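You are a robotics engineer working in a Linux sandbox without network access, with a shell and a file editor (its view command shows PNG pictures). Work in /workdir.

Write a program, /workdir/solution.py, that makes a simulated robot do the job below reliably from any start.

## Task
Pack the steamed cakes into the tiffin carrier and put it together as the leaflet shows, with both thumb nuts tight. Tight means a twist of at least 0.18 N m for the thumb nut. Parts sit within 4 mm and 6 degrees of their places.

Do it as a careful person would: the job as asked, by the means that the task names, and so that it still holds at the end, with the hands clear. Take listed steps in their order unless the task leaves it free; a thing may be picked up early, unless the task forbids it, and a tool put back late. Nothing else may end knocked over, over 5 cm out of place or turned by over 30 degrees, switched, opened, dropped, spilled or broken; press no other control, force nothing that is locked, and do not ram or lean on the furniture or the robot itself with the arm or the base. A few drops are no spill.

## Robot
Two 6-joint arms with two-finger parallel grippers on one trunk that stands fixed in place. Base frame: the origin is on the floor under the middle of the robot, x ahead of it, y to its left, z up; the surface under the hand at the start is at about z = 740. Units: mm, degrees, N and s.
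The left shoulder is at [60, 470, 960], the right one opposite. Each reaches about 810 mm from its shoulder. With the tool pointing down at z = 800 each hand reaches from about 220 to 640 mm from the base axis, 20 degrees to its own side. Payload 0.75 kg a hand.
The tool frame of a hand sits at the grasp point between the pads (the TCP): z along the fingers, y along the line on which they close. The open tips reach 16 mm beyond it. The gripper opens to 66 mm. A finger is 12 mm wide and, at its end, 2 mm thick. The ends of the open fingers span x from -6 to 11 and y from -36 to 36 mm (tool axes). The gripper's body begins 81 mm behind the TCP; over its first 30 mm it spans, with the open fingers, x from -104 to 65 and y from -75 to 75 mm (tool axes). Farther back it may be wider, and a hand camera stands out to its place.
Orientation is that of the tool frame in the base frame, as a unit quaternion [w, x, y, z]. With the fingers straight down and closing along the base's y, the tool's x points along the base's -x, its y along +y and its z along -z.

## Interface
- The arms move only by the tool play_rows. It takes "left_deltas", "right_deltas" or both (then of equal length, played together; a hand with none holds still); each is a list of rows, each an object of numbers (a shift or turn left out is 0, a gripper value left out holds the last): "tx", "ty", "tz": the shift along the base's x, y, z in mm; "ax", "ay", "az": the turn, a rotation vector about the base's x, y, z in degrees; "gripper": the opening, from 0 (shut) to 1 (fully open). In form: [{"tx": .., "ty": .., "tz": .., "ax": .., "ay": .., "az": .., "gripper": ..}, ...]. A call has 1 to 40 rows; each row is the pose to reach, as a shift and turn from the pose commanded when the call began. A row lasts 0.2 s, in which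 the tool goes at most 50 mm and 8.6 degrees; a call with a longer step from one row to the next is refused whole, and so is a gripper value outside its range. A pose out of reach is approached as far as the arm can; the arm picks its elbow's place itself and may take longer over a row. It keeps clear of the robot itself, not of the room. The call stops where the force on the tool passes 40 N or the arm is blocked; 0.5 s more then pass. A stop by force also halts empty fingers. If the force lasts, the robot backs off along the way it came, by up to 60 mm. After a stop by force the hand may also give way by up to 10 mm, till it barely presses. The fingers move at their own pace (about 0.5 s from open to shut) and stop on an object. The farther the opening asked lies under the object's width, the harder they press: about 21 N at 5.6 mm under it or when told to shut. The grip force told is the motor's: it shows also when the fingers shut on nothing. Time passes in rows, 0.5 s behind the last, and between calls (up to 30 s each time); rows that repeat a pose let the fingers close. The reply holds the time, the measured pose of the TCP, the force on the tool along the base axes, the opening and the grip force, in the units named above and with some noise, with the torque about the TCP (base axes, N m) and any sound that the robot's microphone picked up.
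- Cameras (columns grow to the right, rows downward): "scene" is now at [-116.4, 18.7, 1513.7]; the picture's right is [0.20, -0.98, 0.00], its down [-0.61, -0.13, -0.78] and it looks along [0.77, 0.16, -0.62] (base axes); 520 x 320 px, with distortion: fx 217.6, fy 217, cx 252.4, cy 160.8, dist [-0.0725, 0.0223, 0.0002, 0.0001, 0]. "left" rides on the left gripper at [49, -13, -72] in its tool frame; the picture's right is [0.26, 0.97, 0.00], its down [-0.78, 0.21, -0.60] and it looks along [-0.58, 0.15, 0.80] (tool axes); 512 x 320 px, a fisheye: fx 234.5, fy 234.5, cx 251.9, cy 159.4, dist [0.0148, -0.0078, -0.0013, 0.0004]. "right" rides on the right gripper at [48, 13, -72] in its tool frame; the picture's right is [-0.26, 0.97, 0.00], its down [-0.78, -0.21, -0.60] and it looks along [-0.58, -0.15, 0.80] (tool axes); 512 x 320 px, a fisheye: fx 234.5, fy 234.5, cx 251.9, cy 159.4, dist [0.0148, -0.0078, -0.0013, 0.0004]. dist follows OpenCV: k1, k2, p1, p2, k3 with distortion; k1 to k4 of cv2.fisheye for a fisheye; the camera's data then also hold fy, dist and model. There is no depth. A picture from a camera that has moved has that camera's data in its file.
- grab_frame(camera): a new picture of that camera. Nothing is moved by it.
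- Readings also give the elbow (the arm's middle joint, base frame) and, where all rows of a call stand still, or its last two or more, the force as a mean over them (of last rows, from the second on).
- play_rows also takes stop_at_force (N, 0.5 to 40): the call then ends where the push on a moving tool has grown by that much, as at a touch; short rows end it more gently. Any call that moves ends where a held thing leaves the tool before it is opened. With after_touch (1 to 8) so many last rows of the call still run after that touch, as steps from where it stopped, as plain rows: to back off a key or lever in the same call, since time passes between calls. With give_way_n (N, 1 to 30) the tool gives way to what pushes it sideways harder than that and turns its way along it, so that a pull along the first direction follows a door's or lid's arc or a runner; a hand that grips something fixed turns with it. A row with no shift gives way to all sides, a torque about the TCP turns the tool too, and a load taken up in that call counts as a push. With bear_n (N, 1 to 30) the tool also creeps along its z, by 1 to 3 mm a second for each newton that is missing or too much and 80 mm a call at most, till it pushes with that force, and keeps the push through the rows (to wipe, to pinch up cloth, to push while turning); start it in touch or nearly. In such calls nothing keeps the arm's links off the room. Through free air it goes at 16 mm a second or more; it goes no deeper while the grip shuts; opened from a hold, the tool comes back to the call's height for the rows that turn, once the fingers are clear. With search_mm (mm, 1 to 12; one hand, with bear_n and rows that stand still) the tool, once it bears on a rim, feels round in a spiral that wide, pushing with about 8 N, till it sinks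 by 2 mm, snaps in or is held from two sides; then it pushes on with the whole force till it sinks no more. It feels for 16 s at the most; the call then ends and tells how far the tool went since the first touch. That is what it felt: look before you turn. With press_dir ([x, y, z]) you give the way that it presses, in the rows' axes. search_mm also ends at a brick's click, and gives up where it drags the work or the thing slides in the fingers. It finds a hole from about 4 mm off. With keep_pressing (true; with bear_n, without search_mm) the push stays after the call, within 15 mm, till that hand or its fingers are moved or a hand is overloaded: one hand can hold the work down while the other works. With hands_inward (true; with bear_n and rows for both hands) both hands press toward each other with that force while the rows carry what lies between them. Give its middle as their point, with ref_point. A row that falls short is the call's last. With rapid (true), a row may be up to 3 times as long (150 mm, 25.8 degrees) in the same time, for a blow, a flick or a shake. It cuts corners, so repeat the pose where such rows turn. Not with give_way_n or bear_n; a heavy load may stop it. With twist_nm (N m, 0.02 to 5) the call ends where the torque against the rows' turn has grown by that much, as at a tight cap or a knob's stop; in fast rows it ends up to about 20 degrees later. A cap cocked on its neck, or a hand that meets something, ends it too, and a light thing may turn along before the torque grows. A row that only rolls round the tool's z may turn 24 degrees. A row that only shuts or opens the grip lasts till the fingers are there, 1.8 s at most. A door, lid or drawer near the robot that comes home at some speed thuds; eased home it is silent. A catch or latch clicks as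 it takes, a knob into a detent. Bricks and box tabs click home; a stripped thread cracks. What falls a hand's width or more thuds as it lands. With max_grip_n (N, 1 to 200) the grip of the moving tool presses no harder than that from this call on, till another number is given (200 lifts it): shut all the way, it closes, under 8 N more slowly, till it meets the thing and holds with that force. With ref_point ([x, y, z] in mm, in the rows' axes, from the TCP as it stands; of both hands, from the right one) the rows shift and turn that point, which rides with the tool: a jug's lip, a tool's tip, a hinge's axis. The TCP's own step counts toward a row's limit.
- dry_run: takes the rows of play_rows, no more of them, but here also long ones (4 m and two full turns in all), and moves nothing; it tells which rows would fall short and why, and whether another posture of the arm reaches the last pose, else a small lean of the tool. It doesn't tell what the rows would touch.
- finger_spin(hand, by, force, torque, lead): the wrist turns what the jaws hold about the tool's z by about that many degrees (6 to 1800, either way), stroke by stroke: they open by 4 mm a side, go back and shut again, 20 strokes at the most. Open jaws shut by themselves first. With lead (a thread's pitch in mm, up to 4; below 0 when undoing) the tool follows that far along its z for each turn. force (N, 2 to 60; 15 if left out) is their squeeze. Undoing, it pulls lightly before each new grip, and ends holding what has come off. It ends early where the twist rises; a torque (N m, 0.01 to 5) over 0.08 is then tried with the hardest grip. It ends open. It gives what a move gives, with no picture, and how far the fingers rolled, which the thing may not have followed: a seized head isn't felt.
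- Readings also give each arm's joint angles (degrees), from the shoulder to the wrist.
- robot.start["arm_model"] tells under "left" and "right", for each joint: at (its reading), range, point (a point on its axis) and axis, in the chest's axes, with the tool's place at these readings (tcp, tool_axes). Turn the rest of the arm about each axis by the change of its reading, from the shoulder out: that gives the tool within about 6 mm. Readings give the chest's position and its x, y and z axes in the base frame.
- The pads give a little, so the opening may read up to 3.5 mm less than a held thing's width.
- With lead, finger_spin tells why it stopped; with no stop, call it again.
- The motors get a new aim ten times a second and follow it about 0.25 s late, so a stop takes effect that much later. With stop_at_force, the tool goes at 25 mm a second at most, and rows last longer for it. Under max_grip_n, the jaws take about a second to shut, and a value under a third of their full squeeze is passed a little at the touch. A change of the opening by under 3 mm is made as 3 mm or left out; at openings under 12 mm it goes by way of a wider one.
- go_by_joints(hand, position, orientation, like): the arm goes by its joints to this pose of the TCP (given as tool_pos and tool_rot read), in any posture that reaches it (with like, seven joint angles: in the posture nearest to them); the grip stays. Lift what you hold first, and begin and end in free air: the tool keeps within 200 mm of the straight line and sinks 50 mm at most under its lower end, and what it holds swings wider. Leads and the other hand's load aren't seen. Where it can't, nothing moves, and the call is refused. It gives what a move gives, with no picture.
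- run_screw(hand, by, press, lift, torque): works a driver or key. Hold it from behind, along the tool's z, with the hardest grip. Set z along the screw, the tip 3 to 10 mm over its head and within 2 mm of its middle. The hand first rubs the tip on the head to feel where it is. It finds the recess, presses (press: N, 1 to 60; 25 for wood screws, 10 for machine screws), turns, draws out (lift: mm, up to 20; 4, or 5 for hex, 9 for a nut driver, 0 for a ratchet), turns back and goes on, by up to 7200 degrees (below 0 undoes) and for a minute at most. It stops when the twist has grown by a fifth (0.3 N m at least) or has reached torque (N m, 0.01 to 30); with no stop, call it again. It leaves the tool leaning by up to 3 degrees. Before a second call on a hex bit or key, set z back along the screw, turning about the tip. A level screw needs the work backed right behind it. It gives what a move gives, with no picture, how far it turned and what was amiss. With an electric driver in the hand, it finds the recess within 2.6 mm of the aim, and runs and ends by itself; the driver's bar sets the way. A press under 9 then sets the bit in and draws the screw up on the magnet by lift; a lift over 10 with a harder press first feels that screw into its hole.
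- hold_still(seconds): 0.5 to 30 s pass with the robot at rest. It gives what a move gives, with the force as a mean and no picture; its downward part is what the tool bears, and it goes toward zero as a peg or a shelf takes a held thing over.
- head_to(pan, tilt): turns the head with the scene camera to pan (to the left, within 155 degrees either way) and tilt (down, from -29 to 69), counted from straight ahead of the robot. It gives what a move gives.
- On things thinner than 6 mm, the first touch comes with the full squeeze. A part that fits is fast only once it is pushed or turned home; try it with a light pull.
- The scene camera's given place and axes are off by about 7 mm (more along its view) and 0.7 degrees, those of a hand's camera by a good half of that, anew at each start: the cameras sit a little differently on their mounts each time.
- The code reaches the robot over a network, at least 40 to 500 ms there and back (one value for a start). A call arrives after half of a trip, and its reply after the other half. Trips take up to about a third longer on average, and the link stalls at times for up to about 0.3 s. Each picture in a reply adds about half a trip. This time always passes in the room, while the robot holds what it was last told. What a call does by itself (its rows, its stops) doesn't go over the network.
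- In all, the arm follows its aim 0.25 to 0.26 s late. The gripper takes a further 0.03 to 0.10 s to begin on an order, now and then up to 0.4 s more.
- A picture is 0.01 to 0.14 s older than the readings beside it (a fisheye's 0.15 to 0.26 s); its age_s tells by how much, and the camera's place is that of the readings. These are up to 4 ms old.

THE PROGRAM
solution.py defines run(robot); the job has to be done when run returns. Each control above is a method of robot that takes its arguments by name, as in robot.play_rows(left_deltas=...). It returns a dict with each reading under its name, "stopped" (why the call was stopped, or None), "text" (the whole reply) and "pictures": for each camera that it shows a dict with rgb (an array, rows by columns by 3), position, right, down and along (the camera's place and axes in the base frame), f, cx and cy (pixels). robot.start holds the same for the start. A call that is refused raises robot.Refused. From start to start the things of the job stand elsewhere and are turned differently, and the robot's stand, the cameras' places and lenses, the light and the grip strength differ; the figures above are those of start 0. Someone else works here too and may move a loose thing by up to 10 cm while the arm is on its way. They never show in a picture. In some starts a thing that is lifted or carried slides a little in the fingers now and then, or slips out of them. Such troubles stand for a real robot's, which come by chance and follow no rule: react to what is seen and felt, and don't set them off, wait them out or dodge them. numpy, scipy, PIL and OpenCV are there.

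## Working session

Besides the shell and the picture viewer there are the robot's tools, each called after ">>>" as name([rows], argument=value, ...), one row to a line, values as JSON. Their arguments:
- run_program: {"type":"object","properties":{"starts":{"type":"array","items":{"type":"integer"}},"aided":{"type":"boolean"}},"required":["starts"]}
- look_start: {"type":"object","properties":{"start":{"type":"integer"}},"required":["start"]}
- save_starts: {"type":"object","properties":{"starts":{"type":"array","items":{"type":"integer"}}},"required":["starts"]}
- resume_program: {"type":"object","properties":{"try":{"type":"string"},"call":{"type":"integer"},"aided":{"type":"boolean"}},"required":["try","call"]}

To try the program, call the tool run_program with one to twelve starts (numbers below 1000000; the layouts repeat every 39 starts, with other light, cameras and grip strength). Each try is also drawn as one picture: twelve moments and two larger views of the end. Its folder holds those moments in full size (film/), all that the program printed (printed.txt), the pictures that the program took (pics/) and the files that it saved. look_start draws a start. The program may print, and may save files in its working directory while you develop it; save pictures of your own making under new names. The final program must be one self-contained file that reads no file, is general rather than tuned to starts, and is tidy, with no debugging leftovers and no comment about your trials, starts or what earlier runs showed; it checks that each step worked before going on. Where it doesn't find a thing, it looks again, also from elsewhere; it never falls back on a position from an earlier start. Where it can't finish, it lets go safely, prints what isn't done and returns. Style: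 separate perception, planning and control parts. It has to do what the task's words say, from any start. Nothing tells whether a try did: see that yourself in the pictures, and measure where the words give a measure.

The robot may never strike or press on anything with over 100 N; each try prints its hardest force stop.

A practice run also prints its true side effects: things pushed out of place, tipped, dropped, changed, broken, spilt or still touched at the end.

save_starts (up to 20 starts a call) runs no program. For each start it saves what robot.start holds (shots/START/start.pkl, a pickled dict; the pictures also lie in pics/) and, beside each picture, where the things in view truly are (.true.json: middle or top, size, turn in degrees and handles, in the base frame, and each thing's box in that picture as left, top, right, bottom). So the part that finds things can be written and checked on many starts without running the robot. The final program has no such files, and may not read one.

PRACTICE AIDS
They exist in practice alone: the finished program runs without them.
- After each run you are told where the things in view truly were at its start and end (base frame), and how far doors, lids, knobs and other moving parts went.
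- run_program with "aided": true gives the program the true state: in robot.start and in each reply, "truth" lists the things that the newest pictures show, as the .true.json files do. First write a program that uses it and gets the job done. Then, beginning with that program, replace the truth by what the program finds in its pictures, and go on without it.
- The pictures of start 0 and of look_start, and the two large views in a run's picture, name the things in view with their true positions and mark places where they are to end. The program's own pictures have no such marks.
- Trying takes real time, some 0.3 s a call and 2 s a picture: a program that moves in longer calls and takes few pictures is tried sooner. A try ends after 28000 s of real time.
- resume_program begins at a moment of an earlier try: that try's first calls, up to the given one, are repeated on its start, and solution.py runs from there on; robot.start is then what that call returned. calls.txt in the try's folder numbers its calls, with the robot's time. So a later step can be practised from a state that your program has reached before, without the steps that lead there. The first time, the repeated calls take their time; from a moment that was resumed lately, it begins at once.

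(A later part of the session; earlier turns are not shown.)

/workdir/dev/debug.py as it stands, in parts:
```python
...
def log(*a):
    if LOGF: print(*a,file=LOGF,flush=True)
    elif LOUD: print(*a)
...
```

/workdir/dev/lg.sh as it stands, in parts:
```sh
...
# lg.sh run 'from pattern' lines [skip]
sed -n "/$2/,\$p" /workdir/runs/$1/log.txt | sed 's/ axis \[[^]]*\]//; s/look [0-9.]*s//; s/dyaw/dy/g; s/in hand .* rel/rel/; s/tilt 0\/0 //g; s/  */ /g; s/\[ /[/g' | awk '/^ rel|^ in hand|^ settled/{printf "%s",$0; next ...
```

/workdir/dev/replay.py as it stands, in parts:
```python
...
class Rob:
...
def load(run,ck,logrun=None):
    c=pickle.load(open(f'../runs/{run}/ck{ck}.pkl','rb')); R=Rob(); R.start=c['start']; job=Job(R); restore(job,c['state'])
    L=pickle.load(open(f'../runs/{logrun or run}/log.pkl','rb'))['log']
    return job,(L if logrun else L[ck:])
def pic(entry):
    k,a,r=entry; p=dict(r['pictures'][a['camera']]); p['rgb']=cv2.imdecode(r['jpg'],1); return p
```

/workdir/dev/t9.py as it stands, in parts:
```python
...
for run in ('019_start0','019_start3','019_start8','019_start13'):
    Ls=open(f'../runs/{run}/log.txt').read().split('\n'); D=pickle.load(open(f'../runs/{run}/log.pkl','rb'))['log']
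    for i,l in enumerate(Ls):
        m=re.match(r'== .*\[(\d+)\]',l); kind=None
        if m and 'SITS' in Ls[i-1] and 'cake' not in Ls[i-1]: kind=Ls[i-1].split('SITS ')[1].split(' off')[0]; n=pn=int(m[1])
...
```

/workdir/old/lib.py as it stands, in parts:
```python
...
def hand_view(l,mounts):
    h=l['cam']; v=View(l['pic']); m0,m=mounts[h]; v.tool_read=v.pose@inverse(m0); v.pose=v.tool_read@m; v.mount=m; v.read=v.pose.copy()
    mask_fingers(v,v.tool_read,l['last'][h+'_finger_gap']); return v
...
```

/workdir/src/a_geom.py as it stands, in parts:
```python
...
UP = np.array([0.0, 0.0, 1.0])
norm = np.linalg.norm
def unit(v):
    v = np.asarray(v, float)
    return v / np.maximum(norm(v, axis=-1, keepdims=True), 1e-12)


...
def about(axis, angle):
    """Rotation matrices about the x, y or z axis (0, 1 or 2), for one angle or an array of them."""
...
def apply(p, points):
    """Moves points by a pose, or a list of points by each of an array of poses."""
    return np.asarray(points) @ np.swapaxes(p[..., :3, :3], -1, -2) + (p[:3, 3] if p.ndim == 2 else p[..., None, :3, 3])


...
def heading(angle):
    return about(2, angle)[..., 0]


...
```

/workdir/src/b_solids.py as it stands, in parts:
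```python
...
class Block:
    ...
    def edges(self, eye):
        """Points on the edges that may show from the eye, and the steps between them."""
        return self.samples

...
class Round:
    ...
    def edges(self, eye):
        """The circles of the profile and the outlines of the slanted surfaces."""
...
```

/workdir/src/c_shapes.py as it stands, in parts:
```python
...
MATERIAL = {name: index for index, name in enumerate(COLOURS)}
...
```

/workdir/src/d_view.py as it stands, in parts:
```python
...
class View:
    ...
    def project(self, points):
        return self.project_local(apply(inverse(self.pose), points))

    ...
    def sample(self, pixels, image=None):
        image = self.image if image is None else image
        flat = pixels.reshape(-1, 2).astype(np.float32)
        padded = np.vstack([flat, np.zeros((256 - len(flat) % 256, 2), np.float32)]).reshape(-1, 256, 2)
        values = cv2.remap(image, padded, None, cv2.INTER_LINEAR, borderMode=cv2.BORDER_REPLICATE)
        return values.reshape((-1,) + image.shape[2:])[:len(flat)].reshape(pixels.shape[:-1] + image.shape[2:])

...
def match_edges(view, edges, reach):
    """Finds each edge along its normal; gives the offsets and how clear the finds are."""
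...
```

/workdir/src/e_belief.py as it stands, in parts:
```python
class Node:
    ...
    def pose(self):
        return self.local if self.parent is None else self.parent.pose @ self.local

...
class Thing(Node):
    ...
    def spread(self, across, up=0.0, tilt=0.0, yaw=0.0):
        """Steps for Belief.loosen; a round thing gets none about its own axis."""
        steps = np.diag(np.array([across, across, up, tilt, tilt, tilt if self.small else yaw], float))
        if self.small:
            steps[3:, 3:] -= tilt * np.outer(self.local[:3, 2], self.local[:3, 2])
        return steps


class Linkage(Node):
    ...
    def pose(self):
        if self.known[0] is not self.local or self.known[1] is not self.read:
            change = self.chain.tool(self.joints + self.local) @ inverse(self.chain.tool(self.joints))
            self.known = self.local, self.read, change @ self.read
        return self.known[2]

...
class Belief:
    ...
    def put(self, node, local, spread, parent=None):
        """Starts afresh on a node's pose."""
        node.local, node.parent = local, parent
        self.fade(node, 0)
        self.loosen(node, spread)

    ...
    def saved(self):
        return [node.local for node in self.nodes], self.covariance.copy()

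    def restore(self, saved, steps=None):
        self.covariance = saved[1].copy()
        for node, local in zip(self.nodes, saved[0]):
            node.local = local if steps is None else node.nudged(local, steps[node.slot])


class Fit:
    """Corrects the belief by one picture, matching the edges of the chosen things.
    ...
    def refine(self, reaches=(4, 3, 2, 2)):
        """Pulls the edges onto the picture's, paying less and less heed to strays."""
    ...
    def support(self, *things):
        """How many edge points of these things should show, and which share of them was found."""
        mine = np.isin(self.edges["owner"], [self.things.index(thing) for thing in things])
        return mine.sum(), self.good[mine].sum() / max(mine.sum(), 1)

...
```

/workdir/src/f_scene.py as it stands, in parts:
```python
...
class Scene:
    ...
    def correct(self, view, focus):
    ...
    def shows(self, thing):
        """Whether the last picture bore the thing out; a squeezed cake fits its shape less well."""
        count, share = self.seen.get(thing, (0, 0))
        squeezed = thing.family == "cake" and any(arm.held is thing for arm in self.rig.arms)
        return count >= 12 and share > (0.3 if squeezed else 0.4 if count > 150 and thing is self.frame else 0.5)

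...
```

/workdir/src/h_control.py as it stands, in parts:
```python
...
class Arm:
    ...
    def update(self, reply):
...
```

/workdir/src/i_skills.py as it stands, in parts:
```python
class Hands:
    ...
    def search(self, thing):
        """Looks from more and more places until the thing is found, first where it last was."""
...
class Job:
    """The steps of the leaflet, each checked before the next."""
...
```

```bash
cd /workdir; sed -n '488,700p' runs/021_start19/log.txt | sed 's/ axis \[[^]]*\]//; s/look [0-9.]*s//; s/dyaw/dy/g; s/tilt 0\/0 //g; s/  */ /g; s/\[ /[/g' | cut -c1-170 | sed -n '48,200p'
```

```text
 settled [0.4 -1.3 -3.4 -0.1 0.2 0.7]
== screw a thumb nut on [637] t=1088
 PLAN nut [590.6 391.1 749. ] yaw 0.0 tilt 0.0 left pick -> park [572.5 493.9 749. ] yaw 120.0 tilt 0.0 cost 15.2 lean 36>36 (3.9s)
 [640] t=1102 nut 80 0.80 true[-3 -1 0] tilt 0/0; 
 settled [-0.4 -0.4 -1. 0.1 0.1 0.1]
 TAKE nut True gap 24.8
 [645] t=1110 nut 57 0.84 true[-3 0 0] tilt 1/1; 
 in hand [-2.4 -0.1 18.1] gap 24.8
 PLAN nut [588.4 387.7 776. ] yaw 135.1 tilt 0.6 left held -> park [561.8 535.1 749.9] yaw 120.0 tilt 9.0 cost 12.1 lean 36>27 (3.6s)
 [646] stopped: stopped in row 5 (left hand): the held thing left the tool; the commanded pose is now the measured one
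PRINT Trying again: the left arm was stopped: stopped in row 5 (left hand): the held thing left the tool; the commanded pose is now the measured one.
 [650] t=1122 
 FOUND nut [541.7 369. 749. ] yaw 0.0 tilt 0.0 true[-2 0 0] tilt 0/180
 PLAN nut [541.7 369. 749. ] yaw 0.0 tilt 0.0 left pick -> park [542.4 513.9 749. ] yaw 90.0 tilt 0.0 cost 12.1 lean 18>18 (3.9s)
 [652] t=1129 nut 74 1.00 true[-3 -1 0] tilt 0/180; 
 settled [-0.3 1.3 0.4 0.2 -0. 0.2]
 TAKE nut True gap 24.4
 [657] t=1136 nut 59 0.69 true[-4 -1 -1] tilt 0/180; 
 in hand [-0.1 0. 22.6] gap 24.4
 PLAN nut [542.5 366.4 776. ] yaw 119.8 tilt 0.3 left held -> park [572.4 424. 749. ] yaw 150.0 tilt 0.0 cost 6.7 lean 18>18 (3.4s)
 [659] t=1142 nut 59 0.75 true[-3 -1 -1] tilt 0/180; 
 in hand [-0.2 0. 23. ] gap 24.4
 settled [-0. 0. -0.1 0.1 0.1 0. ]
 [664] t=1149 nut 72 0.93 true[-3 -1 0] tilt 0/180; 
 PLAN nut [572.9 423.8 749. ] yaw 150.4 tilt 0.0 left pick -> park [552.3 543.9 749. ] yaw 90.0 tilt 0.0 cost 11.5 lean 18>18 (3.3s)
 [666] t=1154 nut 73 1.00 true[-3 -1 0] tilt 0/180; 
 settled [-1.8 0.2 -0.4 -0.1 0.1 -0. ]
 TAKE nut True gap 24.4
 [670] t=1160 nut 60 0.68 true[-2 -1 0] tilt 1/179; 
 in hand [1.2 -0.2 21.8] gap 24.4
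 PLAN nut [571.5 422.3 775.3] yaw 150.2 tilt 0.8 left held -> park [562.4 574. 749. ] yaw 150.0 tilt 0.0 cost 7.8 lean 19>18 (3.1s)
 [672] t=1166 nut 58 0.67 true[-3 -1 -1] tilt 0/180; 
 in hand [1.2 -0.3 21.7] gap 24.4
 settled [0.4 0.6 -0.3 0.1 -0.1 -0.2]
 [677] t=1173 nut 63 0.97 true[-3 0 0] tilt 0/180; 
 PLAN nut [562.1 571.8 749. ] yaw 149.8 tilt 0.0 left pick -> seat [496.5 172.2 923. ] yaw -92.6 tilt 0.0 cost 6.2 lean 0>0 (0.1s)
 [679] t=1177 nut 80 0.91 true[-3 -1 0] tilt 0/180; 
 settled [-0.4 -0.2 1.7 0. 0. 0.3]
 TAKE nut True gap 23.2
 [683] t=1182 nut 55 0.80 true[-4 -1 -2] tilt 1/180; 
 in hand [-0.7 0.4 25.5] gap 23.2
 PLAN nut [562.3 572.3 774.9] yaw 90.2 tilt 0.8 left held -> seat [496.5 172.2 923. ] yaw -92.6 tilt 0.0 cost 2.5 lean 2>1 (0.0s)
 -- fit [683]
 [686] t=1192 frame 284 0.74 true[-3 -1 0] dy 0; nut 55 0.65 true[-2 -1 -2] tilt 1/179; 
 in hand [-1. 0.4 25.7] gap 23.2 rel [76.1 0.2 203.3] yaw 10.4 tilt 0.5 F [1.8, -1.5, -0.7]
 [688] t=1194 frame 283 0.74 true[-3 -1 0] dy 0; nut 52 0.69 true[-2 -1 -2] tilt 0/179; 
 in hand [-1. 0.4 25.7] gap 23.2 rel [76.1 0. 197.3] yaw 9.9 tilt 0.2 F [-6.8, 4.1, -2.7]
 settled [-0.6 0.4 0.1 0.1 0.2 0. ]
 [691] t=1198 frame 297 0.63 true[-3 -1 0] dy 0; nut 55 0.64 true[-2 -1 -3] tilt 0/179; 
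 in hand [-1. 0.4 25.7] gap 23.2 rel [76.5 1. 184.5] yaw 10.1 tilt 0.1 F [-8.4, 5.8, -3.6]
 THREADED
 settled [0.2 0.7 0.2 -0. -0.2 -0. ]
 -- __enter__ [693]
 [696] t=1209 frame 810 0.60 true[-3 0 0] dy 0; nut 87 0.20 true[-6 4 -4] tilt 0/152; 
 nut [0. -0. 7.] in tool [-3.4 0.8 40.8] frame [512.8 247.1 749. ] yaw -102.6 tilt 0.0
PRINT Trying again: the nut is not on its rod.
 [698] t=1213 BAD [('pink pan', 137, 0.28)]
 FOUND nut [502.8 165.8 932.8] yaw -152.2 tilt 91.9 true[1 4 -8] tilt 92/152
 PLAN nut [502.8 165.8 932.8] yaw -152.2 tilt 91.9 left pick -> park [351. 93.2 749.9] yaw 30.0 tilt 9.0 cost 27.4 lean 38>45 (5.6s)
 [700] t=1225 nut inf 1.00 true[-73 -73 -179] tilt 92/152; 
 FOUND nut [429.7 88.4 761.8] yaw -117.5 tilt 91.8 true[-73 -73 -179] tilt 92/152
 TAKE nut False gap 37.2
 PLAN nut [429.7 88.4 761.8] yaw -117.5 tilt 91.8 left pick -> park [328. 6.4 761.8] yaw 60.0 tilt 90.0 cost 37.9 lean 5>0 (7.3s)
 [702] t=1238 nut 58 0.00 true[-73 -73 -179] tilt 92/152; 
PRINT Trying again: the nut is not where it was.
 [704] t=1241 BAD [('pink pan', 50, 0.42), ('handle', 48, 0.31)]
 FOUND nut [506.4 176.2 935.1] yaw -179.7 tilt 178.6 true[4 7 -13] tilt 179/152
 PLAN nut [506.4 176.2 935.1] yaw -179.7 tilt 178.6 left pick -> park [324.8 79.6 761.8] yaw 30.0 tilt 90.0 cost 94.8 lean 44>45 (4.7s)
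 [707] t=1258 nut 50 0.48 true[5 7 -13] tilt 179/152; BAD [('pink pan', 15, 0.27)]
 [709] t=1264 BAD [('pink pan', 43, 0.33)]
 [711] t=1268 
 [713] t=1272 
 [715] t=1278 
 FOUND nut [495.9 170.2 934.2] yaw -102.7 tilt 3.9 true[-6 1 1] tilt 4/152
 PLAN nut [495.9 170.2 934.2] yaw -102.7 tilt 3.9 left pick -> seat [496.3 172.3 923. ] yaw -102.7 tilt 0.0 cost 7.0 lean 4>0 (0.2s)
 [717] t=1283 nut 79 0.61 true[-4 -1 -2] tilt 6/152; BAD [('pink pan', 126, 0.07)]
 TAKE nut False gap 37.2
 PLAN nut [506.7 172.8 928.6] yaw -179.9 tilt 47.2 left pick -> seat [496.3 172.4 923. ] yaw -102.6 tilt 0.0 cost 12.6 lean 47>0 (0.2s)
 [720] t=1294 nut 63 0.62 true[0 1 -7] tilt 44/152; BAD [('pink pan', 46, 0.35)]
 TAKE nut False gap 37.2
 PLAN nut [506.4 173.2 928.3] yaw -149.7 tilt 46.0 left pick -> seat [496.1 172.3 923. ] yaw 87.3 tilt 0.0 cost 12.8 lean 46>0 (0.2s)
 [722] t=1298 nut 61 0.64 true[-1 1 -7] tilt 46/152; BAD [('pink pan', 74, 0.11)]
 settled [0.8 -1.1 -2.6 -0. 0. 0.1]
 TAKE nut True gap 25.4
 [727] t=1306 nut 47 0.57 true[-2 1 -5] tilt 45/156; 
 in hand [3.2 0.3 18.1] gap 25.4
 PLAN nut [506.8 169. 958.5] yaw -168.9 tilt 45.1 left held -> park [332.4 114.1 749. ] yaw -120.0 tilt 0.0 cost 16.5 lean 44>2 (3.6s)
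 [729] t=1315 nut 62 0.56 true[-4 -4 -3] tilt 5/128; 
 in hand [3.1 0.9 16.8] gap 25.2
 settled [0.1 -0.3 0.1 -0. -0.2 -0. ]
 [734] t=1322 nut 69 0.93 true[-2 0 0] tilt 0/180; 
 PLAN nut [326.7 106.7 749. ] yaw -120.0 tilt 0.0 left pick -> seat [496. 172.4 923. ] yaw -102.6 tilt 0.0 cost 7.6 lean 0>0 (0.2s)
 [736] t=1325 nut 79 0.89 true[-2 0 0] tilt 0/180; 
 settled [0.5 1.5 -0.9 0.3 -0. 0.2]
 TAKE nut True gap 23.2
 [740] t=1330 nut 53 0.79 true[-3 -1 -2] tilt 1/180; 
 in hand [-1.7 0.2 23.1] gap 23.2
 PLAN nut [327.4 105.8 775.3] yaw -120.2 tilt 0.7 left held -> seat [496. 172.4 923. ] yaw -102.6 tilt 0.0 cost 3.5 lean 1>0 (0.0s)
 -- fit [740]
 [742] t=1334 frame 252 0.80 true[-3 -1 0] dy 0; nut 53 0.57 true[-2 -1 -3] tilt 0/179; 
 in hand [-1.9 0.3 23.3] gap 23.2 rel [76. -1.6 205.3] yaw 0.4 tilt 0.3 F [-0.2, -0.2, -2.0]
 [744] t=1336 frame 240 0.83 true[-3 -1 0] dy 0; nut 53 0.49 true[-3 -1 -3] tilt 0/180; 
 in hand [-1.9 0.3 23.3] gap 23.2 rel [75.7 0.1 198. ] yaw 0.3 tilt 0.1 F [-8.8, 6.4, -3.9]
 settled [-0.5 0.4 -1. -0.1 0. 0.1]
 [747] t=1340 frame 244 0.81 true[-3 -1 0] dy 0; nut 54 0.54 true[-3 -2 -3] tilt 0/180; 
 in hand [-1.9 0.3 23.3] gap 23.2 rel [76.4 0.7 183.4] yaw 0.1 tilt 0.1 F [-7.1, 5.6, -2.7]
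 THREADED
 settled [1. -0. -0.1 -0.4 -0.2 -0.1]
 -- __enter__ [749]
 [752] t=1351 frame 780 0.58 true[-3 0 0] dy 0; nut 86 0.52 true[-2 -1 1] tilt 0/178; 
 nut [0.8 0.3 5.6] in tool [-2.8 1.4 40.2] frame [513. 247.2 749. ] yaw -102.5 tilt 0.0
 [754] t=1354 frame 827 0.62 true[-3 0 0] dy 1; nut 102 0.72 true[-2 0 -2] tilt 0/178; 
 nut [0. -0.1 2.3] in tool [-2. 0.2 9.2] frame [512.9 247.2 749. ] yaw -102.4 tilt 0.0
 settled [0.1 -0.8 -0.9 0. -0.1 0.2]
 [777] t=1384 frame 744 0.54 true[-3 1 0] dy 1; nut 94 0.55 true[-2 0 -3] tilt 0/178; 
 nut [0.1 0.4 1.2] in tool [-0.2 -0.3 13.5] frame [512.6 247.6 749. ] yaw -102.4 tilt 0.0
 [798] t=1411 frame 775 0.58 true[-3 1 0] dy 0; nut 93 0.56 true[-2 0 -3] tilt 0/178; 
 nut [-0.7 0.3 1.1] in tool [-0.7 -0.1 13.1] frame [512.7 247.5 749. ] yaw -102.6 tilt 0.0
 [819] t=1438 frame 729 0.56 true[-3 1 0] dy 0; nut 86 0.69 true[-3 1 -4] tilt 0/178; 
 nut [-0.9 0. 0.6] in tool [-1. 1.3 14.3] frame [512.7 247.5 749. ] yaw -102.5 tilt 0.0
 [840] t=1465 frame 714 0.58 true[-2 1 0] dy 0; nut 93 0.69 true[-3 1 -4] tilt 0/178; 
 nut [-1.1 -0.1 0.5] in tool [-0.4 -0.1 14.2] frame [512.8 247.6 749. ] yaw -102.7 tilt 0.0
 [861] t=1492 frame 673 0.64 true[-2 1 0] dy 0; nut 88 0.68 true[-3 1 -4] tilt 0/178; 
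 nut [-0.7 0.1 0.2] in tool [-1. 1.2 14.3] frame [512.8 247.7 749. ] yaw -102.7 tilt 0.0
 [882] t=1520 frame 653 0.63 true[-2 1 0] dy 0; nut 92 0.64 true[-2 1 -4] tilt 0/178; 
 nut [-1. -0.2 0.1] in tool [-0.8 0.7 15.7] frame [512.7 247.8 749. ] yaw -102.6 tilt 0.0
 [903] t=1547 frame 662 0.62 true[-2 1 0] dy 0; nut 90 0.62 true[-2 0 -4] tilt 0/178; 
 nut [-1. -0.1 0.2] in tool [-0. 1.5 16.2] frame [512.8 247.5 749. ] yaw -102.7 tilt 0.0
 [924] t=1573 frame 644 0.62 true[-2 1 0] dy 0; nut 95 0.59 true[-2 0 -4] tilt 0/178; 
 nut [-1. -0.1 0.5] in tool [-0.3 0.1 16.3] frame [512.7 247.7 749. ] yaw -102.7 tilt 0.0
 [945] t=1601 frame 651 0.63 true[-2 0 0] dy 0; nut 92 0.53 true[-2 1 -4] tilt 0/178; 
 nut [-0.6 0.3 0.6] in tool [-0.5 0.6 16.1] frame [512.7 247.5 749. ] yaw -102.6 tilt 0.0
 [966] t=1628 frame 664 0.62 true[-2 1 0] dy 0; nut 92 0.63 true[-3 0 -4] tilt 0/178; 
 nut [-1. 0.2 0.5] in tool [-0.5 0.6 16.2] frame [512.6 247.6 749. ] yaw -102.6 tilt 0.0
 [987] t=1656 frame 646 0.64 true[-2 1 0] dy 0; nut 94 0.68 true[-2 0 -4] tilt 0/178; 
 nut [-1. -0.3 0.4] in tool [-2. 0.2 15.8] frame [512.6 247.5 749. ] yaw -102.6 tilt 0.0
 settled [0.9 0.6 -0.1 0.2 -0.2 0. ]
 [1009] t=1689 frame 641 0.64 true[-2 1 0] dy 0; nut 94 0.63 true[-2 0 -4] tilt 0/178; 
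 nut [-0.9 -0.1 0.2] in tool [-0.2 0.5 14.9] frame [512.5 247.5 749. ] yaw -102.9 tilt 0.0
 settled [-0.8 -0.8 -0.5 0.1 -0.1 0. ]
PRINT Trying again: the nut does not run down.
 -- __enter__ [1011]
 [1013] t=1698 frame 723 0.64 true[-2 0 0] dy -0; nut 83 0.81 true[-3 0 -4] tilt 0/178; 
 nut [-0.6 -0.5 0.3] in tool [0.3 0.4 49.5] frame [513. 247.3 749. ] yaw -103.3 tilt 0.0
 [1015] t=1701 frame 789 0.67 true[-2 0 0] dy 0; nut 99 0.78 true[-3 0 -4] tilt 0/178; 
 nut [-0.6 -0.5 0.4] in tool [-1.9 -0.5 15.6] frame [512.6 247.4 749. ] yaw -102.9 tilt 0.0
 settled [-0.8 0.5 0.9 0.3 0.2 -0. ]
 [1038] t=1730 frame 694 0.65 true[-3 1 0] dy 0; nut 90 0.71 true[-2 1 -5] tilt 0/178; 
 nut [-1. -0.2 -0.1] in tool [-0.7 -1.2 12.4] frame [512.1 247.7 749. ] yaw -102.9 tilt 0.0
 [1059] t=1757 frame 638 0.65 true[-2 0 0] dy -0; nut 91 0.69 true[-2 1 -4] tilt 0/178; 
 nut [-1. -0.2 -0.1] in tool [-0.6 -1.2 13.6] frame [511.8 247.7 749. ] yaw -103.0 tilt 0.0
 [1080] t=1786 frame 635 0.64 true[-3 0 0] dy -0; nut 91 0.64 true[-2 1 -4] tilt 0/178; 
 nut [-0.9 0.1 -0.2] in tool [-1. -1.3 13.4] frame [511.5 248. 749. ] yaw -103.0 tilt 0.0
```

```bash
cd /workdir/dev; cat om.py; python3 om.py 021:19 3 0.6 640 650 652 657 679 683; ls ../runs/021_start19 | grep -v '^o0\|^o1\|^o2\|^o3\|^ck' | head
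```

```text
import sys,cv2,numpy as np,glob
# om.py run_start cols scale numbers... : overlays (o) or raw pictures (p prefix); crop with CROP=x0,y0,x1,y1
import os
r,_,st=sys.argv[1].partition(':')
d=glob.glob(f'/workdir/runs/{int(r):03d}_start{st or "*"}')[0]; cols=int(sys.argv[2]); s=float(sys.argv[3]); ims=[]
crop=[int(v) for v in os.environ.get('CROP','0,0,512,320').split(',')]
for n in sys.argv[4:]:
    f=glob.glob(f'{d}/pics/{int(n[1:]):03d}_*.png')[0] if n[0]=='p' else f'{d}/o{int(n):04d}.jpg'
    im=cv2.imread(f); k=im.shape[0]//320; im=im[k*crop[1]:k*crop[3],k*crop[0]:k*crop[2]]
    im=cv2.resize(im,(int((crop[2]-crop[0])*s),int((crop[3]-crop[1])*s)),interpolation=cv2.INTER_AREA if k>s else cv2.INTER_CUBIC)
    cv2.putText(im,n,(5,18),0,0.6,(0,0,255),2); ims.append(im)
while len(ims)%cols: ims.append(np.zeros_like(ims[0]))
cv2.imwrite('/workdir/v/a.png',np.vstack([np.hstack(ims[i:i+cols]) for i in range(0,len(ims),cols)]))
calls.txt
film
film.png
log.pkl
log.txt
pics
printed.txt
solution.py
```

View /workdir/v/a.png

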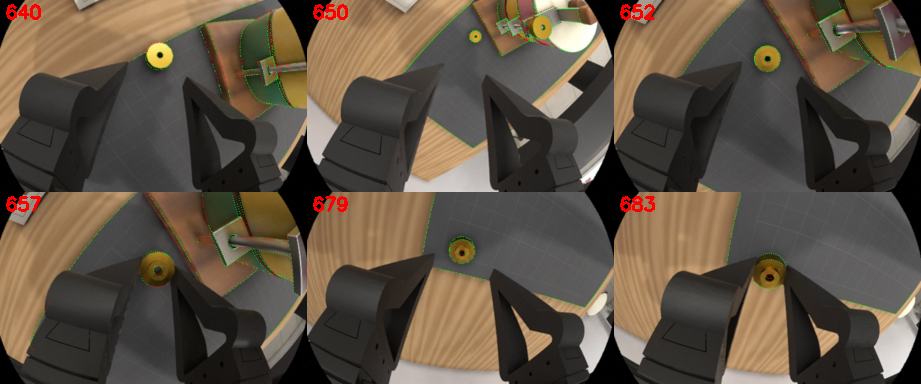

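```bash
cd /workdir/dev; cat > /tmp/z.py <<'E'
import cv2,glob,numpy as np,sys
d='/workdir/runs/021_start19/pics/'
ims=[]
for n,(x,y) in {640:(267,92),650:(281,60),652:(254,97),657:(262,128),664:(260,100),666:(260,100),677:(260,100),679:(257,98),683:(258,130),686:(258,130),736:(258,100),754:(258,120)}.items():
    im=cv2.imread(glob.glob(d+f'{n:03d}_*.png')[0])[y-40:y+40,x-40:x+40]
    im=cv2.resize(im,None,fx=3.3,fy=3.3,interpolation=cv2.INTER_CUBIC); cv2.putText(im,str(n),(5,18),0,0.6,(0,0,255),2); ims.append(im)
cv2.imwrite('/workdir/v/a.png',np.vstack([np.hstack(ims[i:i+4]) for i in range(0,12,4)]))
E
python3 /tmp/z.py; cat replay.py; cat ../src/d_view.py
```

```text
from lib import *
exec(open('/workdir/dev/full.py').read().split('def run(robot)')[0],globals())
class Rob:
    Refused=Exception; n=0; t=0; truth=None
def load(run,ck,logrun=None):
    c=pickle.load(open(f'../runs/{run}/ck{ck}.pkl','rb')); R=Rob(); R.start=c['start']; job=Job(R); restore(job,c['state'])
    L=pickle.load(open(f'../runs/{logrun or run}/log.pkl','rb'))['log']
    return job,(L if logrun else L[ck:])
def pic(entry):
    k,a,r=entry; p=dict(r['pictures'][a['camera']]); p['rgb']=cv2.imdecode(r['jpg'],1); return p
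# ======================================================================================
# Perception: pictures, and fitting the shapes to them
# ======================================================================================

MEAN_COLOUR = np.array([entry[:3] for entry in COLOURS.values()], float)
COLOUR_SPREAD = [entry[3] for entry in COLOURS.values()]
MISFIT = 9.0


def camera_pose(picture):
    """Where the robot reads its camera to be; z runs along the view."""
    axes = np.column_stack([picture[name] for name in ("right", "down", "along")])
    return pose(picture["position"], Rotation.from_matrix(axes).as_matrix())


class View:
    """One picture with its lens, and the estimated pose of the camera that took it."""

    def __init__(self, picture, camera):
        self.raw = np.asarray(picture["rgb"], np.float32)
        self.image = self.raw
        self.focal = np.array([picture["f"], picture.get("fy", picture["f"])])
        self.middle = np.array([picture["cx"], picture["cy"]])
        self.fisheye = picture.get("model") == "fisheye"
        dist = np.r_[picture.get("dist", []), np.zeros(5)]
        self.dist = dist[:4] if self.fisheye else dist[[0, 1, 4]]
        self.camera = camera
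        self.grid = np.dstack(np.meshgrid(*map(np.arange, self.raw.shape[1::-1])))
        self.free = np.ones(self.raw.shape[:2], bool)
        self.misfits = {}

    @property
    def pose(self):
        return self.camera.pose

    def bent(self, x):
        return x * (1 + sum(k * x ** (2 * i + 2) for i, k in enumerate(self.dist)))

    def project_local(self, points):
        side = np.maximum(np.hypot(points[..., 0], points[..., 1]), 1e-9)
        angle = np.minimum(np.arctan2(side, points[..., 2]), 1.45 if self.fisheye else 1.15)
        radius = self.bent(angle if self.fisheye else np.tan(angle))
        return points[..., :2] * (radius / side)[..., None] * self.focal + self.middle

    def project(self, points):
        return self.project_local(apply(inverse(self.pose), points))

    def rays(self, pixels):
        """Directions in the base frame."""
        flat = (np.asarray(pixels, float) - self.middle) / self.focal
        radius = np.maximum(norm(flat, axis=-1), 1e-9)
        x = radius.copy()
        for _ in range(8):
            x += radius - self.bent(x)
        angle = x if self.fisheye else np.arctan(x)
        local = np.concatenate([flat * (np.sin(angle) / radius)[..., None], np.cos(angle)[..., None]], -1)
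        return local @ self.pose[:3, :3].T

    def on_plane(self, pixels, z):
        rays = self.rays(pixels)
        return self.pose[:3, 3] + rays * ((z - self.pose[2, 3]) / np.minimum(rays[..., 2:], -1e-3))

    def inside(self, pixels, margin=2):
        size = np.array(self.raw.shape[1::-1])
        ok = ((pixels >= margin) & (pixels <= size - 1 - margin)).all(-1)
        return ok & (norm(pixels - self.middle, axis=-1) < 250 - margin) if self.fisheye else ok

    def shows(self, pixels, margin=2):
        """Whether the pixels lie in the picture and clear of the robot."""
        ok = self.inside(pixels, margin)
        index = np.where(ok[..., None], np.rint(pixels), 0).astype(int)
        return ok & self.free[index[..., 1], index[..., 0]]

    def sample(self, pixels, image=None):
        image = self.image if image is None else image
        flat = pixels.reshape(-1, 2).astype(np.float32)
        padded = np.vstack([flat, np.zeros((256 - len(flat) % 256, 2), np.float32)]).reshape(-1, 256, 2)
        values = cv2.remap(image, padded, None, cv2.INTER_LINEAR, borderMode=cv2.BORDER_REPLICATE)
        return values.reshape((-1,) + image.shape[2:])[:len(flat)].reshape(pixels.shape[:-1] + image.shape[2:])

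    def misfit(self, material):
        """How badly the colour of each pixel suits a material, from 0 to MISFIT."""
        if material not in self.misfits:
            colour, spread = MEAN_COLOUR[material], COLOUR_SPREAD[material]
            along = np.maximum(self.image @ np.float32(unit(colour)), 1)
            off = np.maximum((self.image ** 2).sum(2) - along ** 2, 0)
            value = off / (((0.04 + 0.08 * spread) * along) ** 2 + 16) + (np.log(along / norm(colour)) / (spread + 0.15)) ** 2
            self.misfits[material] = np.minimum(value, 3 if material == MATERIAL["unknown"] else MISFIT)
        return self.misfits[material]

    def misfit_at(self, pixels, materials):
        """The same for an array of pixels, with one material for each entry along its last axis."""
        result = np.zeros(pixels.shape[:-1])
        for material in np.unique(materials):
            result[..., materials == material] = self.sample(pixels[..., materials == material, :], self.misfit(material))
        return result

    def hide(self, outlines, margin):
        """Marks the pixels behind some convex bodies, each given by points on it."""
        covered = np.zeros(self.free.shape, np.uint8)
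        for points in outlines:
            local = apply(inverse(self.pose), points)
            if (local[:, 2] > 0).sum() > 2:
                pixels = np.rint(self.project_local(local[local[:, 2] > 0])).astype(np.int32)
                cv2.fillConvexPoly(covered, cv2.convexHull(pixels), 1)
        self.free &= cv2.dilate(covered, np.ones((2 * margin + 1,) * 2, np.uint8)) == 0


def cast(things, eye, rays):
    """Per ray: the distance to the first thing, that thing's index and the material."""
    depth = np.full(len(rays), np.inf)
    owner = np.full(len(rays), -1)
    material = np.full(len(rays), MATERIAL["unknown"])
    for index, thing in enumerate(things):
        at = thing.pose
        local_eye, local_rays = apply(inverse(at), eye), rays @ at[:3, :3]
        for solid in thing.solids:
            to_centre = solid.centre - local_eye
            grazing = to_centre @ to_centre - solid.reach ** 2
            near = np.flatnonzero(local_rays @ to_centre > (np.sqrt(grazing) if grazing > 0 else -np.inf))
            if len(near):
                distance, hit = solid.cast(local_eye, local_rays[near])
                first = distance < depth[near]
                near = near[first]
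                depth[near], owner[near], material[near] = distance[first], index, hit[first]
    return depth, owner, material


def visible_edges(view, things, chosen, spacing=3.0):
    """Edge points of the chosen things that should show, with the materials on both sides."""
    eye = view.pose[:3, 3]
    parts = []
    for thing in chosen:
        index, at = things.index(thing), thing.pose
        edges = [solid.edges(apply(inverse(at), eye)) for solid in thing.solids]
        piece = np.repeat(np.arange(len(edges)), [len(points) for points, _ in edges])
        local, steps = (np.vstack(part) for part in zip(*edges))
        pixels = view.project(apply(at, local))
        tangent = view.project(apply(at, local + steps)) - pixels
        travelled = np.cumsum(np.minimum(norm(tangent, axis=1), spacing)) // spacing
        keep = np.flatnonzero((np.diff(travelled, prepend=-1) > 0) & view.shows(pixels, 4))
        parts.append((np.full(len(keep), index), 20 * index + piece[keep], local[keep], pixels[keep],
                      unit(tangent[keep] @ [[0, 1], [-1, 0]]), norm(apply(at, local[keep]) - eye, axis=1)))
    owner, piece, local, pixels, normal, distance = (np.concatenate(part) for part in zip(*parts))
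    probes = pixels + np.array([-0.9, 0.9, -3.2, 3.2])[:, None, None] * normal
    depth, hit, material = (a.reshape(4, -1) for a in cast(things, eye, view.rays(probes.reshape(-1, 2))))
    depth, mine, slack = depth[:2] - distance, hit[:2] == owner, 3 + 0.035 * distance
    keep = (mine & (np.abs(depth) < 3 * slack)).any(0) & (material[0] != material[1])
    keep &= (depth.max(0) > -0.4 * slack) & (mine | (depth > -0.3 * slack)).all(0) & (depth.min(0) > -3 * slack)
    shades = np.einsum("knc,nc->kn", MEAN_COLOUR[material], CONTRAST[material[0], material[1]])
    keep &= np.maximum(shades[0] - shades[2], shades[3] - shades[1]) <= 0.7 * (shades[1] - shades[0])
    return dict(owner=owner[keep], piece=piece[keep], local=local[keep], pixels=pixels[keep], normal=normal[keep],
                material=material[:2].T[keep])


def match_edges(view, edges, reach):
    """Finds each edge along its normal; gives the offsets and how clear the finds are."""
    offsets = np.arange(-reach - 2, reach + 2.1, 0.5)
    normal = edges["normal"]
    tangent = normal @ [[0, 1], [-1, 0]]
    line = edges["pixels"][:, None] + offsets[:, None] * normal[:, None]
    profile = sum(view.sample(line + k * tangent[:, None]) for k in (-1, 0, 1)) / 3
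    step = (profile[:, 6:] + profile[:, 5:-1] + profile[:, 4:-2] - profile[:, 2:-4] - profile[:, 1:-5] - profile[:, :-6]) / 3
    offsets, line = offsets[3:-3], line[:, 3:-3]
    first, second = edges["material"].T
    expected = CONTRAST[first, second]
    signed = np.einsum("nlc,nc->nl", step, expected)
    strength = np.where(expected.any(1)[:, None], signed, norm(step, axis=2)) * view.shows(line, 3)
    inner = strength[:, 1:-1]
    peak = (inner >= strength[:, :-2]) & (inner > strength[:, 2:]) & (inner > 5)
    score = np.where(peak, np.sqrt(np.abs(inner)) * np.exp(-0.5 * (offsets[1:-1] / (0.7 * reach)) ** 2), 0)
    rows, best = np.arange(len(score)), score.argmax(1) + 1
    before, at, after = (strength[rows, best + k] for k in (-1, 0, 1))
    fine = 0.25 * (before - after) / np.minimum(before - 2 * at + after, -1e-6)
    return offsets[best] + np.clip(fine, -0.5, 0.5), np.where(score.max(1) > 0, np.clip(at / 30, 0, 1), 0)


def contrast_table():
    """For each pair of materials, the colour direction that tells them apart best."""
    scatter = [np.outer(colour, colour) * spread ** 2 + np.eye(3) * 14 ** 2 for *colour, spread in COLOURS.values()]
    table = np.zeros((len(scatter), len(scatter), 3))
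    for i, j in itertools.permutations(range(len(scatter)), 2):
        if MATERIAL["unknown"] not in (i, j) or MATERIAL["robot"] in (i, j):
            both = scatter[i] + scatter[j]
            table[i, j] = unit(np.linalg.solve(0.25 * both + np.eye(3) * 15 ** 2, MEAN_COLOUR[j] - MEAN_COLOUR[i]))
    return table


CONTRAST = contrast_table()


def edge_maps(view, edges, reach):
    """For each edge point, a map of how much the picture around it looks like that edge."""
    smooth = cv2.GaussianBlur(view.image, (0, 0), 0.8)
    slopes = np.dstack([cv2.Sobel(smooth, cv2.CV_32F, 1, 0), cv2.Sobel(smooth, cv2.CV_32F, 0, 1)]) / 8
    slopes /= norm(slopes, axis=2, keepdims=True) + 4
    seen = view.shows(view.grid)
    padded = np.pad(slopes * seen[..., None], ((reach, reach), (reach, reach), (0, 0)))
    hidden = np.pad(~seen, reach, constant_values=True)
    maps = []
    for (u, v), normal, pair in zip(np.rint(edges["pixels"]).astype(int), edges["normal"], edges["material"]):
        window = np.s_[v:v + 2 * reach + 1, u:u + 2 * reach + 1]
        across = padded[window][..., :3] * np.float32(normal[0]) + padded[window][..., 3:] * np.float32(normal[1])
        expected = CONTRAST[tuple(pair)].astype(np.float32)
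        likeness = np.maximum(across @ expected, 0) ** 2 if expected.any() else 0.6 * (across ** 2).sum(2)
        maps.append(np.where(hidden[window], 0.12, likeness))
    return np.array(maps, np.float32)

Traceback (most recent call last):
  File "/tmp/z.py", line 5, in <module>
    im=cv2.imread(glob.glob(d+f'{n:03d}_*.png')[0])[y-40:y+40,x-40:x+40]
                  ~~~~~~~~~~~~~~~~~~~~~~~~~~~~~^^^
IndexError: list index out of range
```

View /workdir/v/a.png

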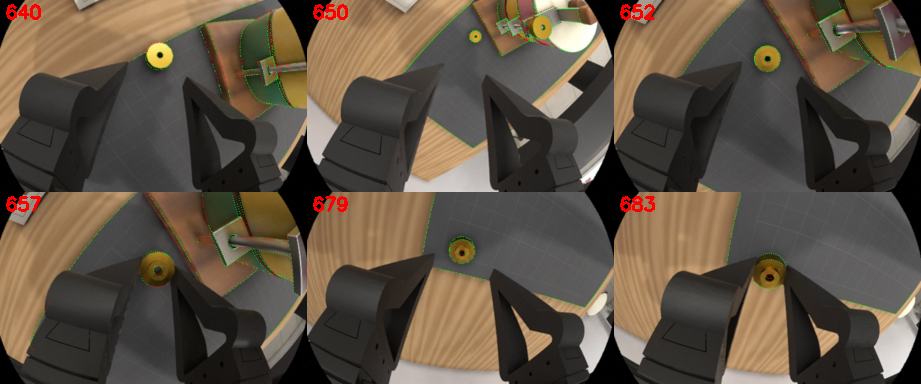

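```bash
cd /workdir/dev; ls -la ../runs/021_start19/log.pkl; ls ../runs/021_start19/pics | wc -l; cat > /tmp/z.py <<'E'
import cv2,glob,numpy as np,sys,pickle
L=pickle.load(open('/workdir/runs/021_start19/log.pkl','rb'))['log']
ims=[]
for n,(x,y) in {640:(267,92),650:(281,60),652:(254,97),657:(262,128),664:(260,100),666:(260,100),677:(260,100),679:(257,98),683:(258,130),686:(258,130),736:(258,100),754:(258,120)}.items():
    im=cv2.imdecode(L[n-1][2]['jpg'],1)[y-40:y+40,x-40:x+40,::-1]
    im=cv2.resize(im,None,fx=3.3,fy=3.3,interpolation=cv2.INTER_CUBIC); cv2.putText(im,str(n),(5,18),0,0.6,(0,0,255),2); ims.append(im)
cv2.imwrite('/workdir/v/a.png',np.vstack([np.hstack(ims[i:i+4]) for i in range(0,12,4)]))
E
python3 /tmp/z.py
```

```text
-rw-r--r-- 1 agent agent 111092909 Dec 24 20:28 ../runs/021_start19/log.pkl
796
```

View /workdir/v/a.png

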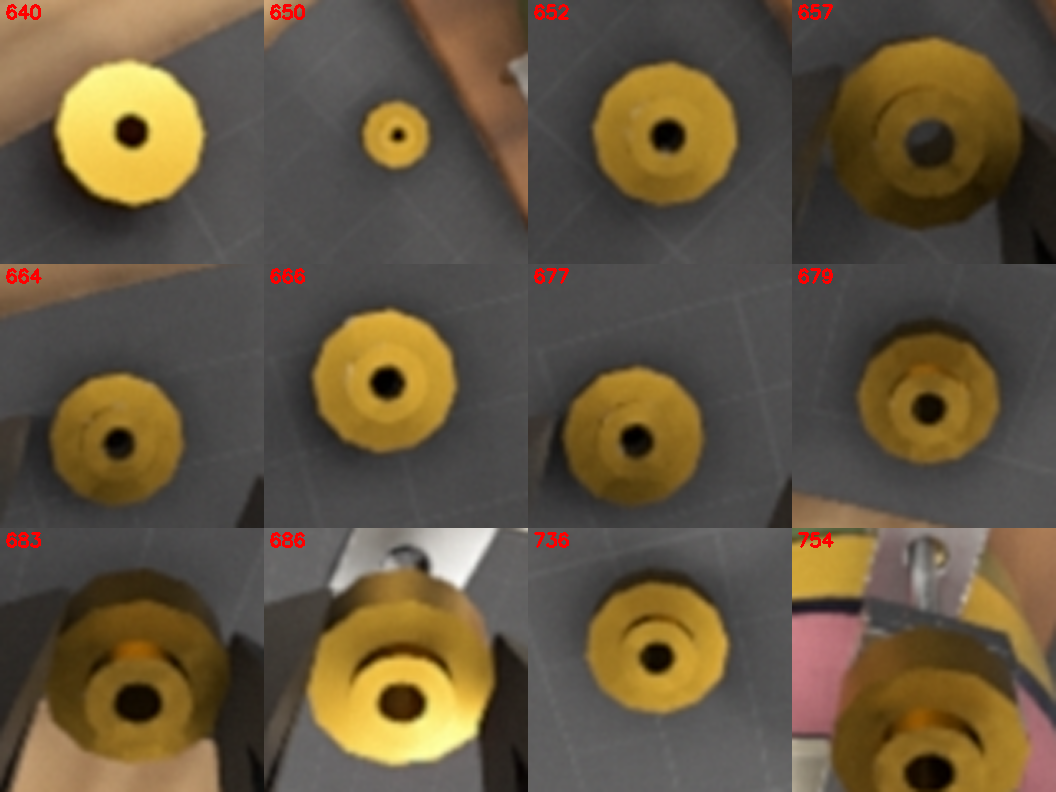

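```bash
cd /workdir/dev; cat lib.py; cat > t10.py <<'E'
from replay import *
import glob,re,os
DRAW=False
for run in sorted(glob.glob('../runs/02[01]_*')+glob.glob('../runs/019_*')):
    run=os.path.basename(run); lines=open(f'../runs/{run}/log.txt').read().split('\n')
    cks=sorted(int(re.findall(r'ck(\d+)',f)[0]) for f in glob.glob(f'../runs/{run}/ck*.pkl'))
    L=None
    for i,l in enumerate(lines):
        if 'TAKE nut True' not in l: continue
        j=max(k for k in range(i) if ' look ' in lines[k]); n=int(re.findall(r'\[(\d+)\]',lines[j])[0])
        tilt=re.findall(r'tilt (\d+)/(\d+)',lines[j])[0]
        if int(tilt[0])>1: continue
        plan=[lines[k] for k in range(i) if 'PLAN' in lines[k]][-1]
        xyz=[float(v) for v in re.findall(r'\[([^\]]*)\]',plan)[0].split()]
        L=L or pickle.load(open(f'../runs/{run}/log.pkl','rb'))['log']
        c=pickle.load(open(f'../runs/{run}/ck{max(k for k in cks if k<n)}.pkl','rb')); R=Rob(); R.start=c['start']; job=Job(R); restore(job,c['state'])
        e=L[n-1]; sc=job.scene
        for a in job.rig.arms: a.update(e[2]); a.held=None
        arm=job.rig.left if e[1]['camera']=='left' else job.rig.right
        nut=min((t for t in sc.stock if t.kind=='nut' and t not in job.fitted),key=lambda t:norm(t.place-xyz))
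        job.rig.belief.put(nut,pose(xyz),nut.spread(4)); nut.found=True
        view=sc.hand_view(arm,pic(e)); sc.correct(view,[nut]); up=nut.pose
        ang=np.degrees(np.arccos(unit(view.pose[:3,3]-nut.place)[2]))
        out=[]
        for at in (pose(up[:3,3]),pose(up[:3,3]+15*UP,about(1,180))):
            b=job.rig.belief.saved(); job.rig.belief.put(nut,at,nut.spread(3))
            f=Fit(job.rig.belief,view,sc.things,[nut]).search().refine(); cnt,sh=f.support(nut)
            off,cl=match_edges(view,f.edges,2); hole=(f.edges['material']==MATERIAL['hole']).any(1)
            out.append(f'{cnt:3d} {sh:.2f} hole {f.good[hole].mean():.2f} {np.sqrt((off[hole]**2).mean()):.2f} all {np.sqrt((off**2).mean()):.2f}')
            if len(out)==1:
                ring=np.array([r*heading(a)+15*UP for r in (5,6.5,8,9.5) for a in range(0,360,10)]); px=view.project(apply(nut.pose,ring)); v=view.sample(px)[:,0]; ok=view.shows(px)
                out[0]+=f' dark {np.percentile(v[ok],3)/np.median(v[ok]):.2f}'
            job.rig.belief.restore(b)
        print(run,n,tilt[1].rjust(3),f'{ang:.0f}',' | '.join(out),flush=True)
E
OMP_NUM_THREADS=1 timeout 550 python3 t10.py
```

```text
import sys,pickle,json,glob,os
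for f in sorted(glob.glob('/workdir/src/*.py'))+['/workdir/dev/debug.py']: exec(compile(open(f).read(),f,'exec'),globals())
def layout(s):
    return sum([json.load(open(f'/workdir/shots/{s}/pics/000_{c}.true.json'))['things'] for c in('scene','left','right')],[])
class Still:
    Refused=Exception
    def __init__(s,n): s.start=pickle.load(open(f'/workdir/shots/{n}/start.pkl','rb')); s.start['truth']=layout(n)
def sheet(ims,cols,name='/workdir/v/a.png'):
    ims=list(ims)
    while len(ims)%cols: ims.append(ims[0]*0)
    cv2.imwrite(name,np.vstack([np.hstack(ims[i:i+cols]) for i in range(0,len(ims),cols)]))Traceback (most recent call last):
  File "/workdir/dev/t10.py", line 18, in <module>
    for a in job.rig.arms: a.update(e[2]); a.held=None
                           ~~~~~~~~^^^^^^
  File "/workdir/src/h_control.py", line 45, in update
    joints = np.delete(reply[self.name + "_joint angles"], 2)
                       ~~~~~^^^^^^^^^^^^^^^^^^^^^^^^^^^^^
KeyError: 'left_joint angles'
```

```bash
cd /workdir/dev; sed -i 's/a.update(e\[2\]); a.held=None/a.update([x for x in L[:n] if "left_joint angles" in x[2]][-1][2]); a.held=None/' t10.py; sed -i "s/glob.glob('..\/runs\/02\[01\]_\*')/glob.glob('..\/runs\/021_*')/" t10.py; OMP_NUM_THREADS=1 timeout 550 python3 t10.py
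```

```text
019_start0 331   0 18  82 0.95 hole 1.00 0.20 all 0.49 dark 0.98 |  65 0.51 hole 0.55 1.45 all 1.49
019_start0 518   0 18  83 0.98 hole 1.00 0.10 all 0.40 dark 0.95 |  65 0.80 hole 0.18 1.51 all 0.84
019_start13 329   0 21  80 0.99 hole 1.00 0.08 all 0.35 dark 0.92 |  63 0.78 hole 0.18 1.70 all 0.96
019_start13 401   0 21  82 0.94 hole 1.00 0.24 all 0.58 dark 0.96 |  64 0.52 hole 0.45 1.47 all 1.33
019_start3 323   0 21  81 1.00 hole 1.00 0.24 all 0.33 dark 0.95 |  65 0.80 hole 0.27 1.84 all 0.99
019_start3 455   0 21  81 0.98 hole 1.00 0.22 all 0.52 dark 0.91 |  64 0.81 hole 0.55 1.28 all 0.89
019_start8 381   0 20  86 0.97 hole 1.00 0.23 all 0.43 dark 0.82 |  66 0.82 hole 0.36 1.50 all 0.91
019_start8 511   0 21  85 0.99 hole 1.00 0.16 all 0.36 dark 0.83 |  67 0.88 hole 0.45 1.43 all 0.78
021_start1 743  21 18  83 0.66 hole 1.00 0.21 all 1.27 dark 0.99 |  65 0.37 hole 0.00 1.89 all 1.53
021_start1 874   0 18  86 1.00 hole 1.00 0.11 all 0.34 dark 0.82 |  69 0.91 hole 0.75 1.13 all 0.79
021_start14 490   0 20  85 0.80 hole 1.00 0.15 all 0.95 dark 0.89 |  66 0.76 hole 0.36 1.52 all 1.06
021_start14 628   0 21  86 0.97 hole 1.00 0.15 all 0.51 dark 0.93 |  67 0.63 hole 0.36 1.36 all 1.31
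021_start16 77   0 19  80 0.99 hole 1.00 0.05 all 0.30 dark 0.95 |  63 0.73 hole 0.36 1.30 all 0.91
021_start19 503   0 19  79 0.91 hole 1.00 0.21 all 0.58 dark 0.93 |  64 0.88 hole 0.36 1.32 all 0.72
021_start19 640   0 17  80 0.80 hole 1.00 0.23 all 1.11 dark 0.96 |  64 0.42 hole 0.36 1.25 all 1.15
021_start19 652 180 6  75 1.00 hole 1.00 0.36 all 0.52 dark 0.75 |  75 0.84 hole 0.55 1.36 all 0.83
021_start19 666 180 6  74 1.00 hole 1.00 0.44 all 0.46 dark 0.78 |  72 0.82 hole 0.36 1.44 all 0.87
021_start19 679 180 20  79 0.94 hole 0.50 1.51 all 0.73 dark 0.78 |  63 0.95 hole 1.00 0.41 all 0.59
021_start19 736 180 19  79 0.91 hole 0.30 1.57 all 0.72 dark 0.63 |  63 0.92 hole 1.00 0.57 all 0.73
021_start22 318   0 19  82 0.98 hole 1.00 0.06 all 0.37 dark 0.96 |  65 0.83 hole 0.27 1.40 all 0.82
021_start22 454   0 18  83 1.00 hole 1.00 0.13 all 0.29 dark 0.80 |  64 0.83 hole 0.27 1.57 all 0.91
021_start27 325   0 20  83 0.93 hole 1.00 0.10 all 0.69 dark 0.99 |  66 0.41 hole 0.36 1.44 all 1.25
021_start27 459   0 19  85 0.99 hole 1.00 0.21 all 0.38 dark 0.87 |  67 0.88 hole 0.27 1.68 all 0.87
021_start34 45   0 20  82 1.00 hole 1.00 0.24 all 0.28 dark 0.84 |  64 0.83 hole 0.45 1.40 all 0.83
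021_start5 310   0 20  79 0.99 hole 1.00 0.09 all 0.32 dark 0.97 |  64 0.81 hole 0.27 1.47 all 0.85
021_start5 453   0 21  78 0.97 hole 1.00 0.16 all 0.40 dark 0.95 |  63 0.60 hole 0.27 1.56 all 1.16
```

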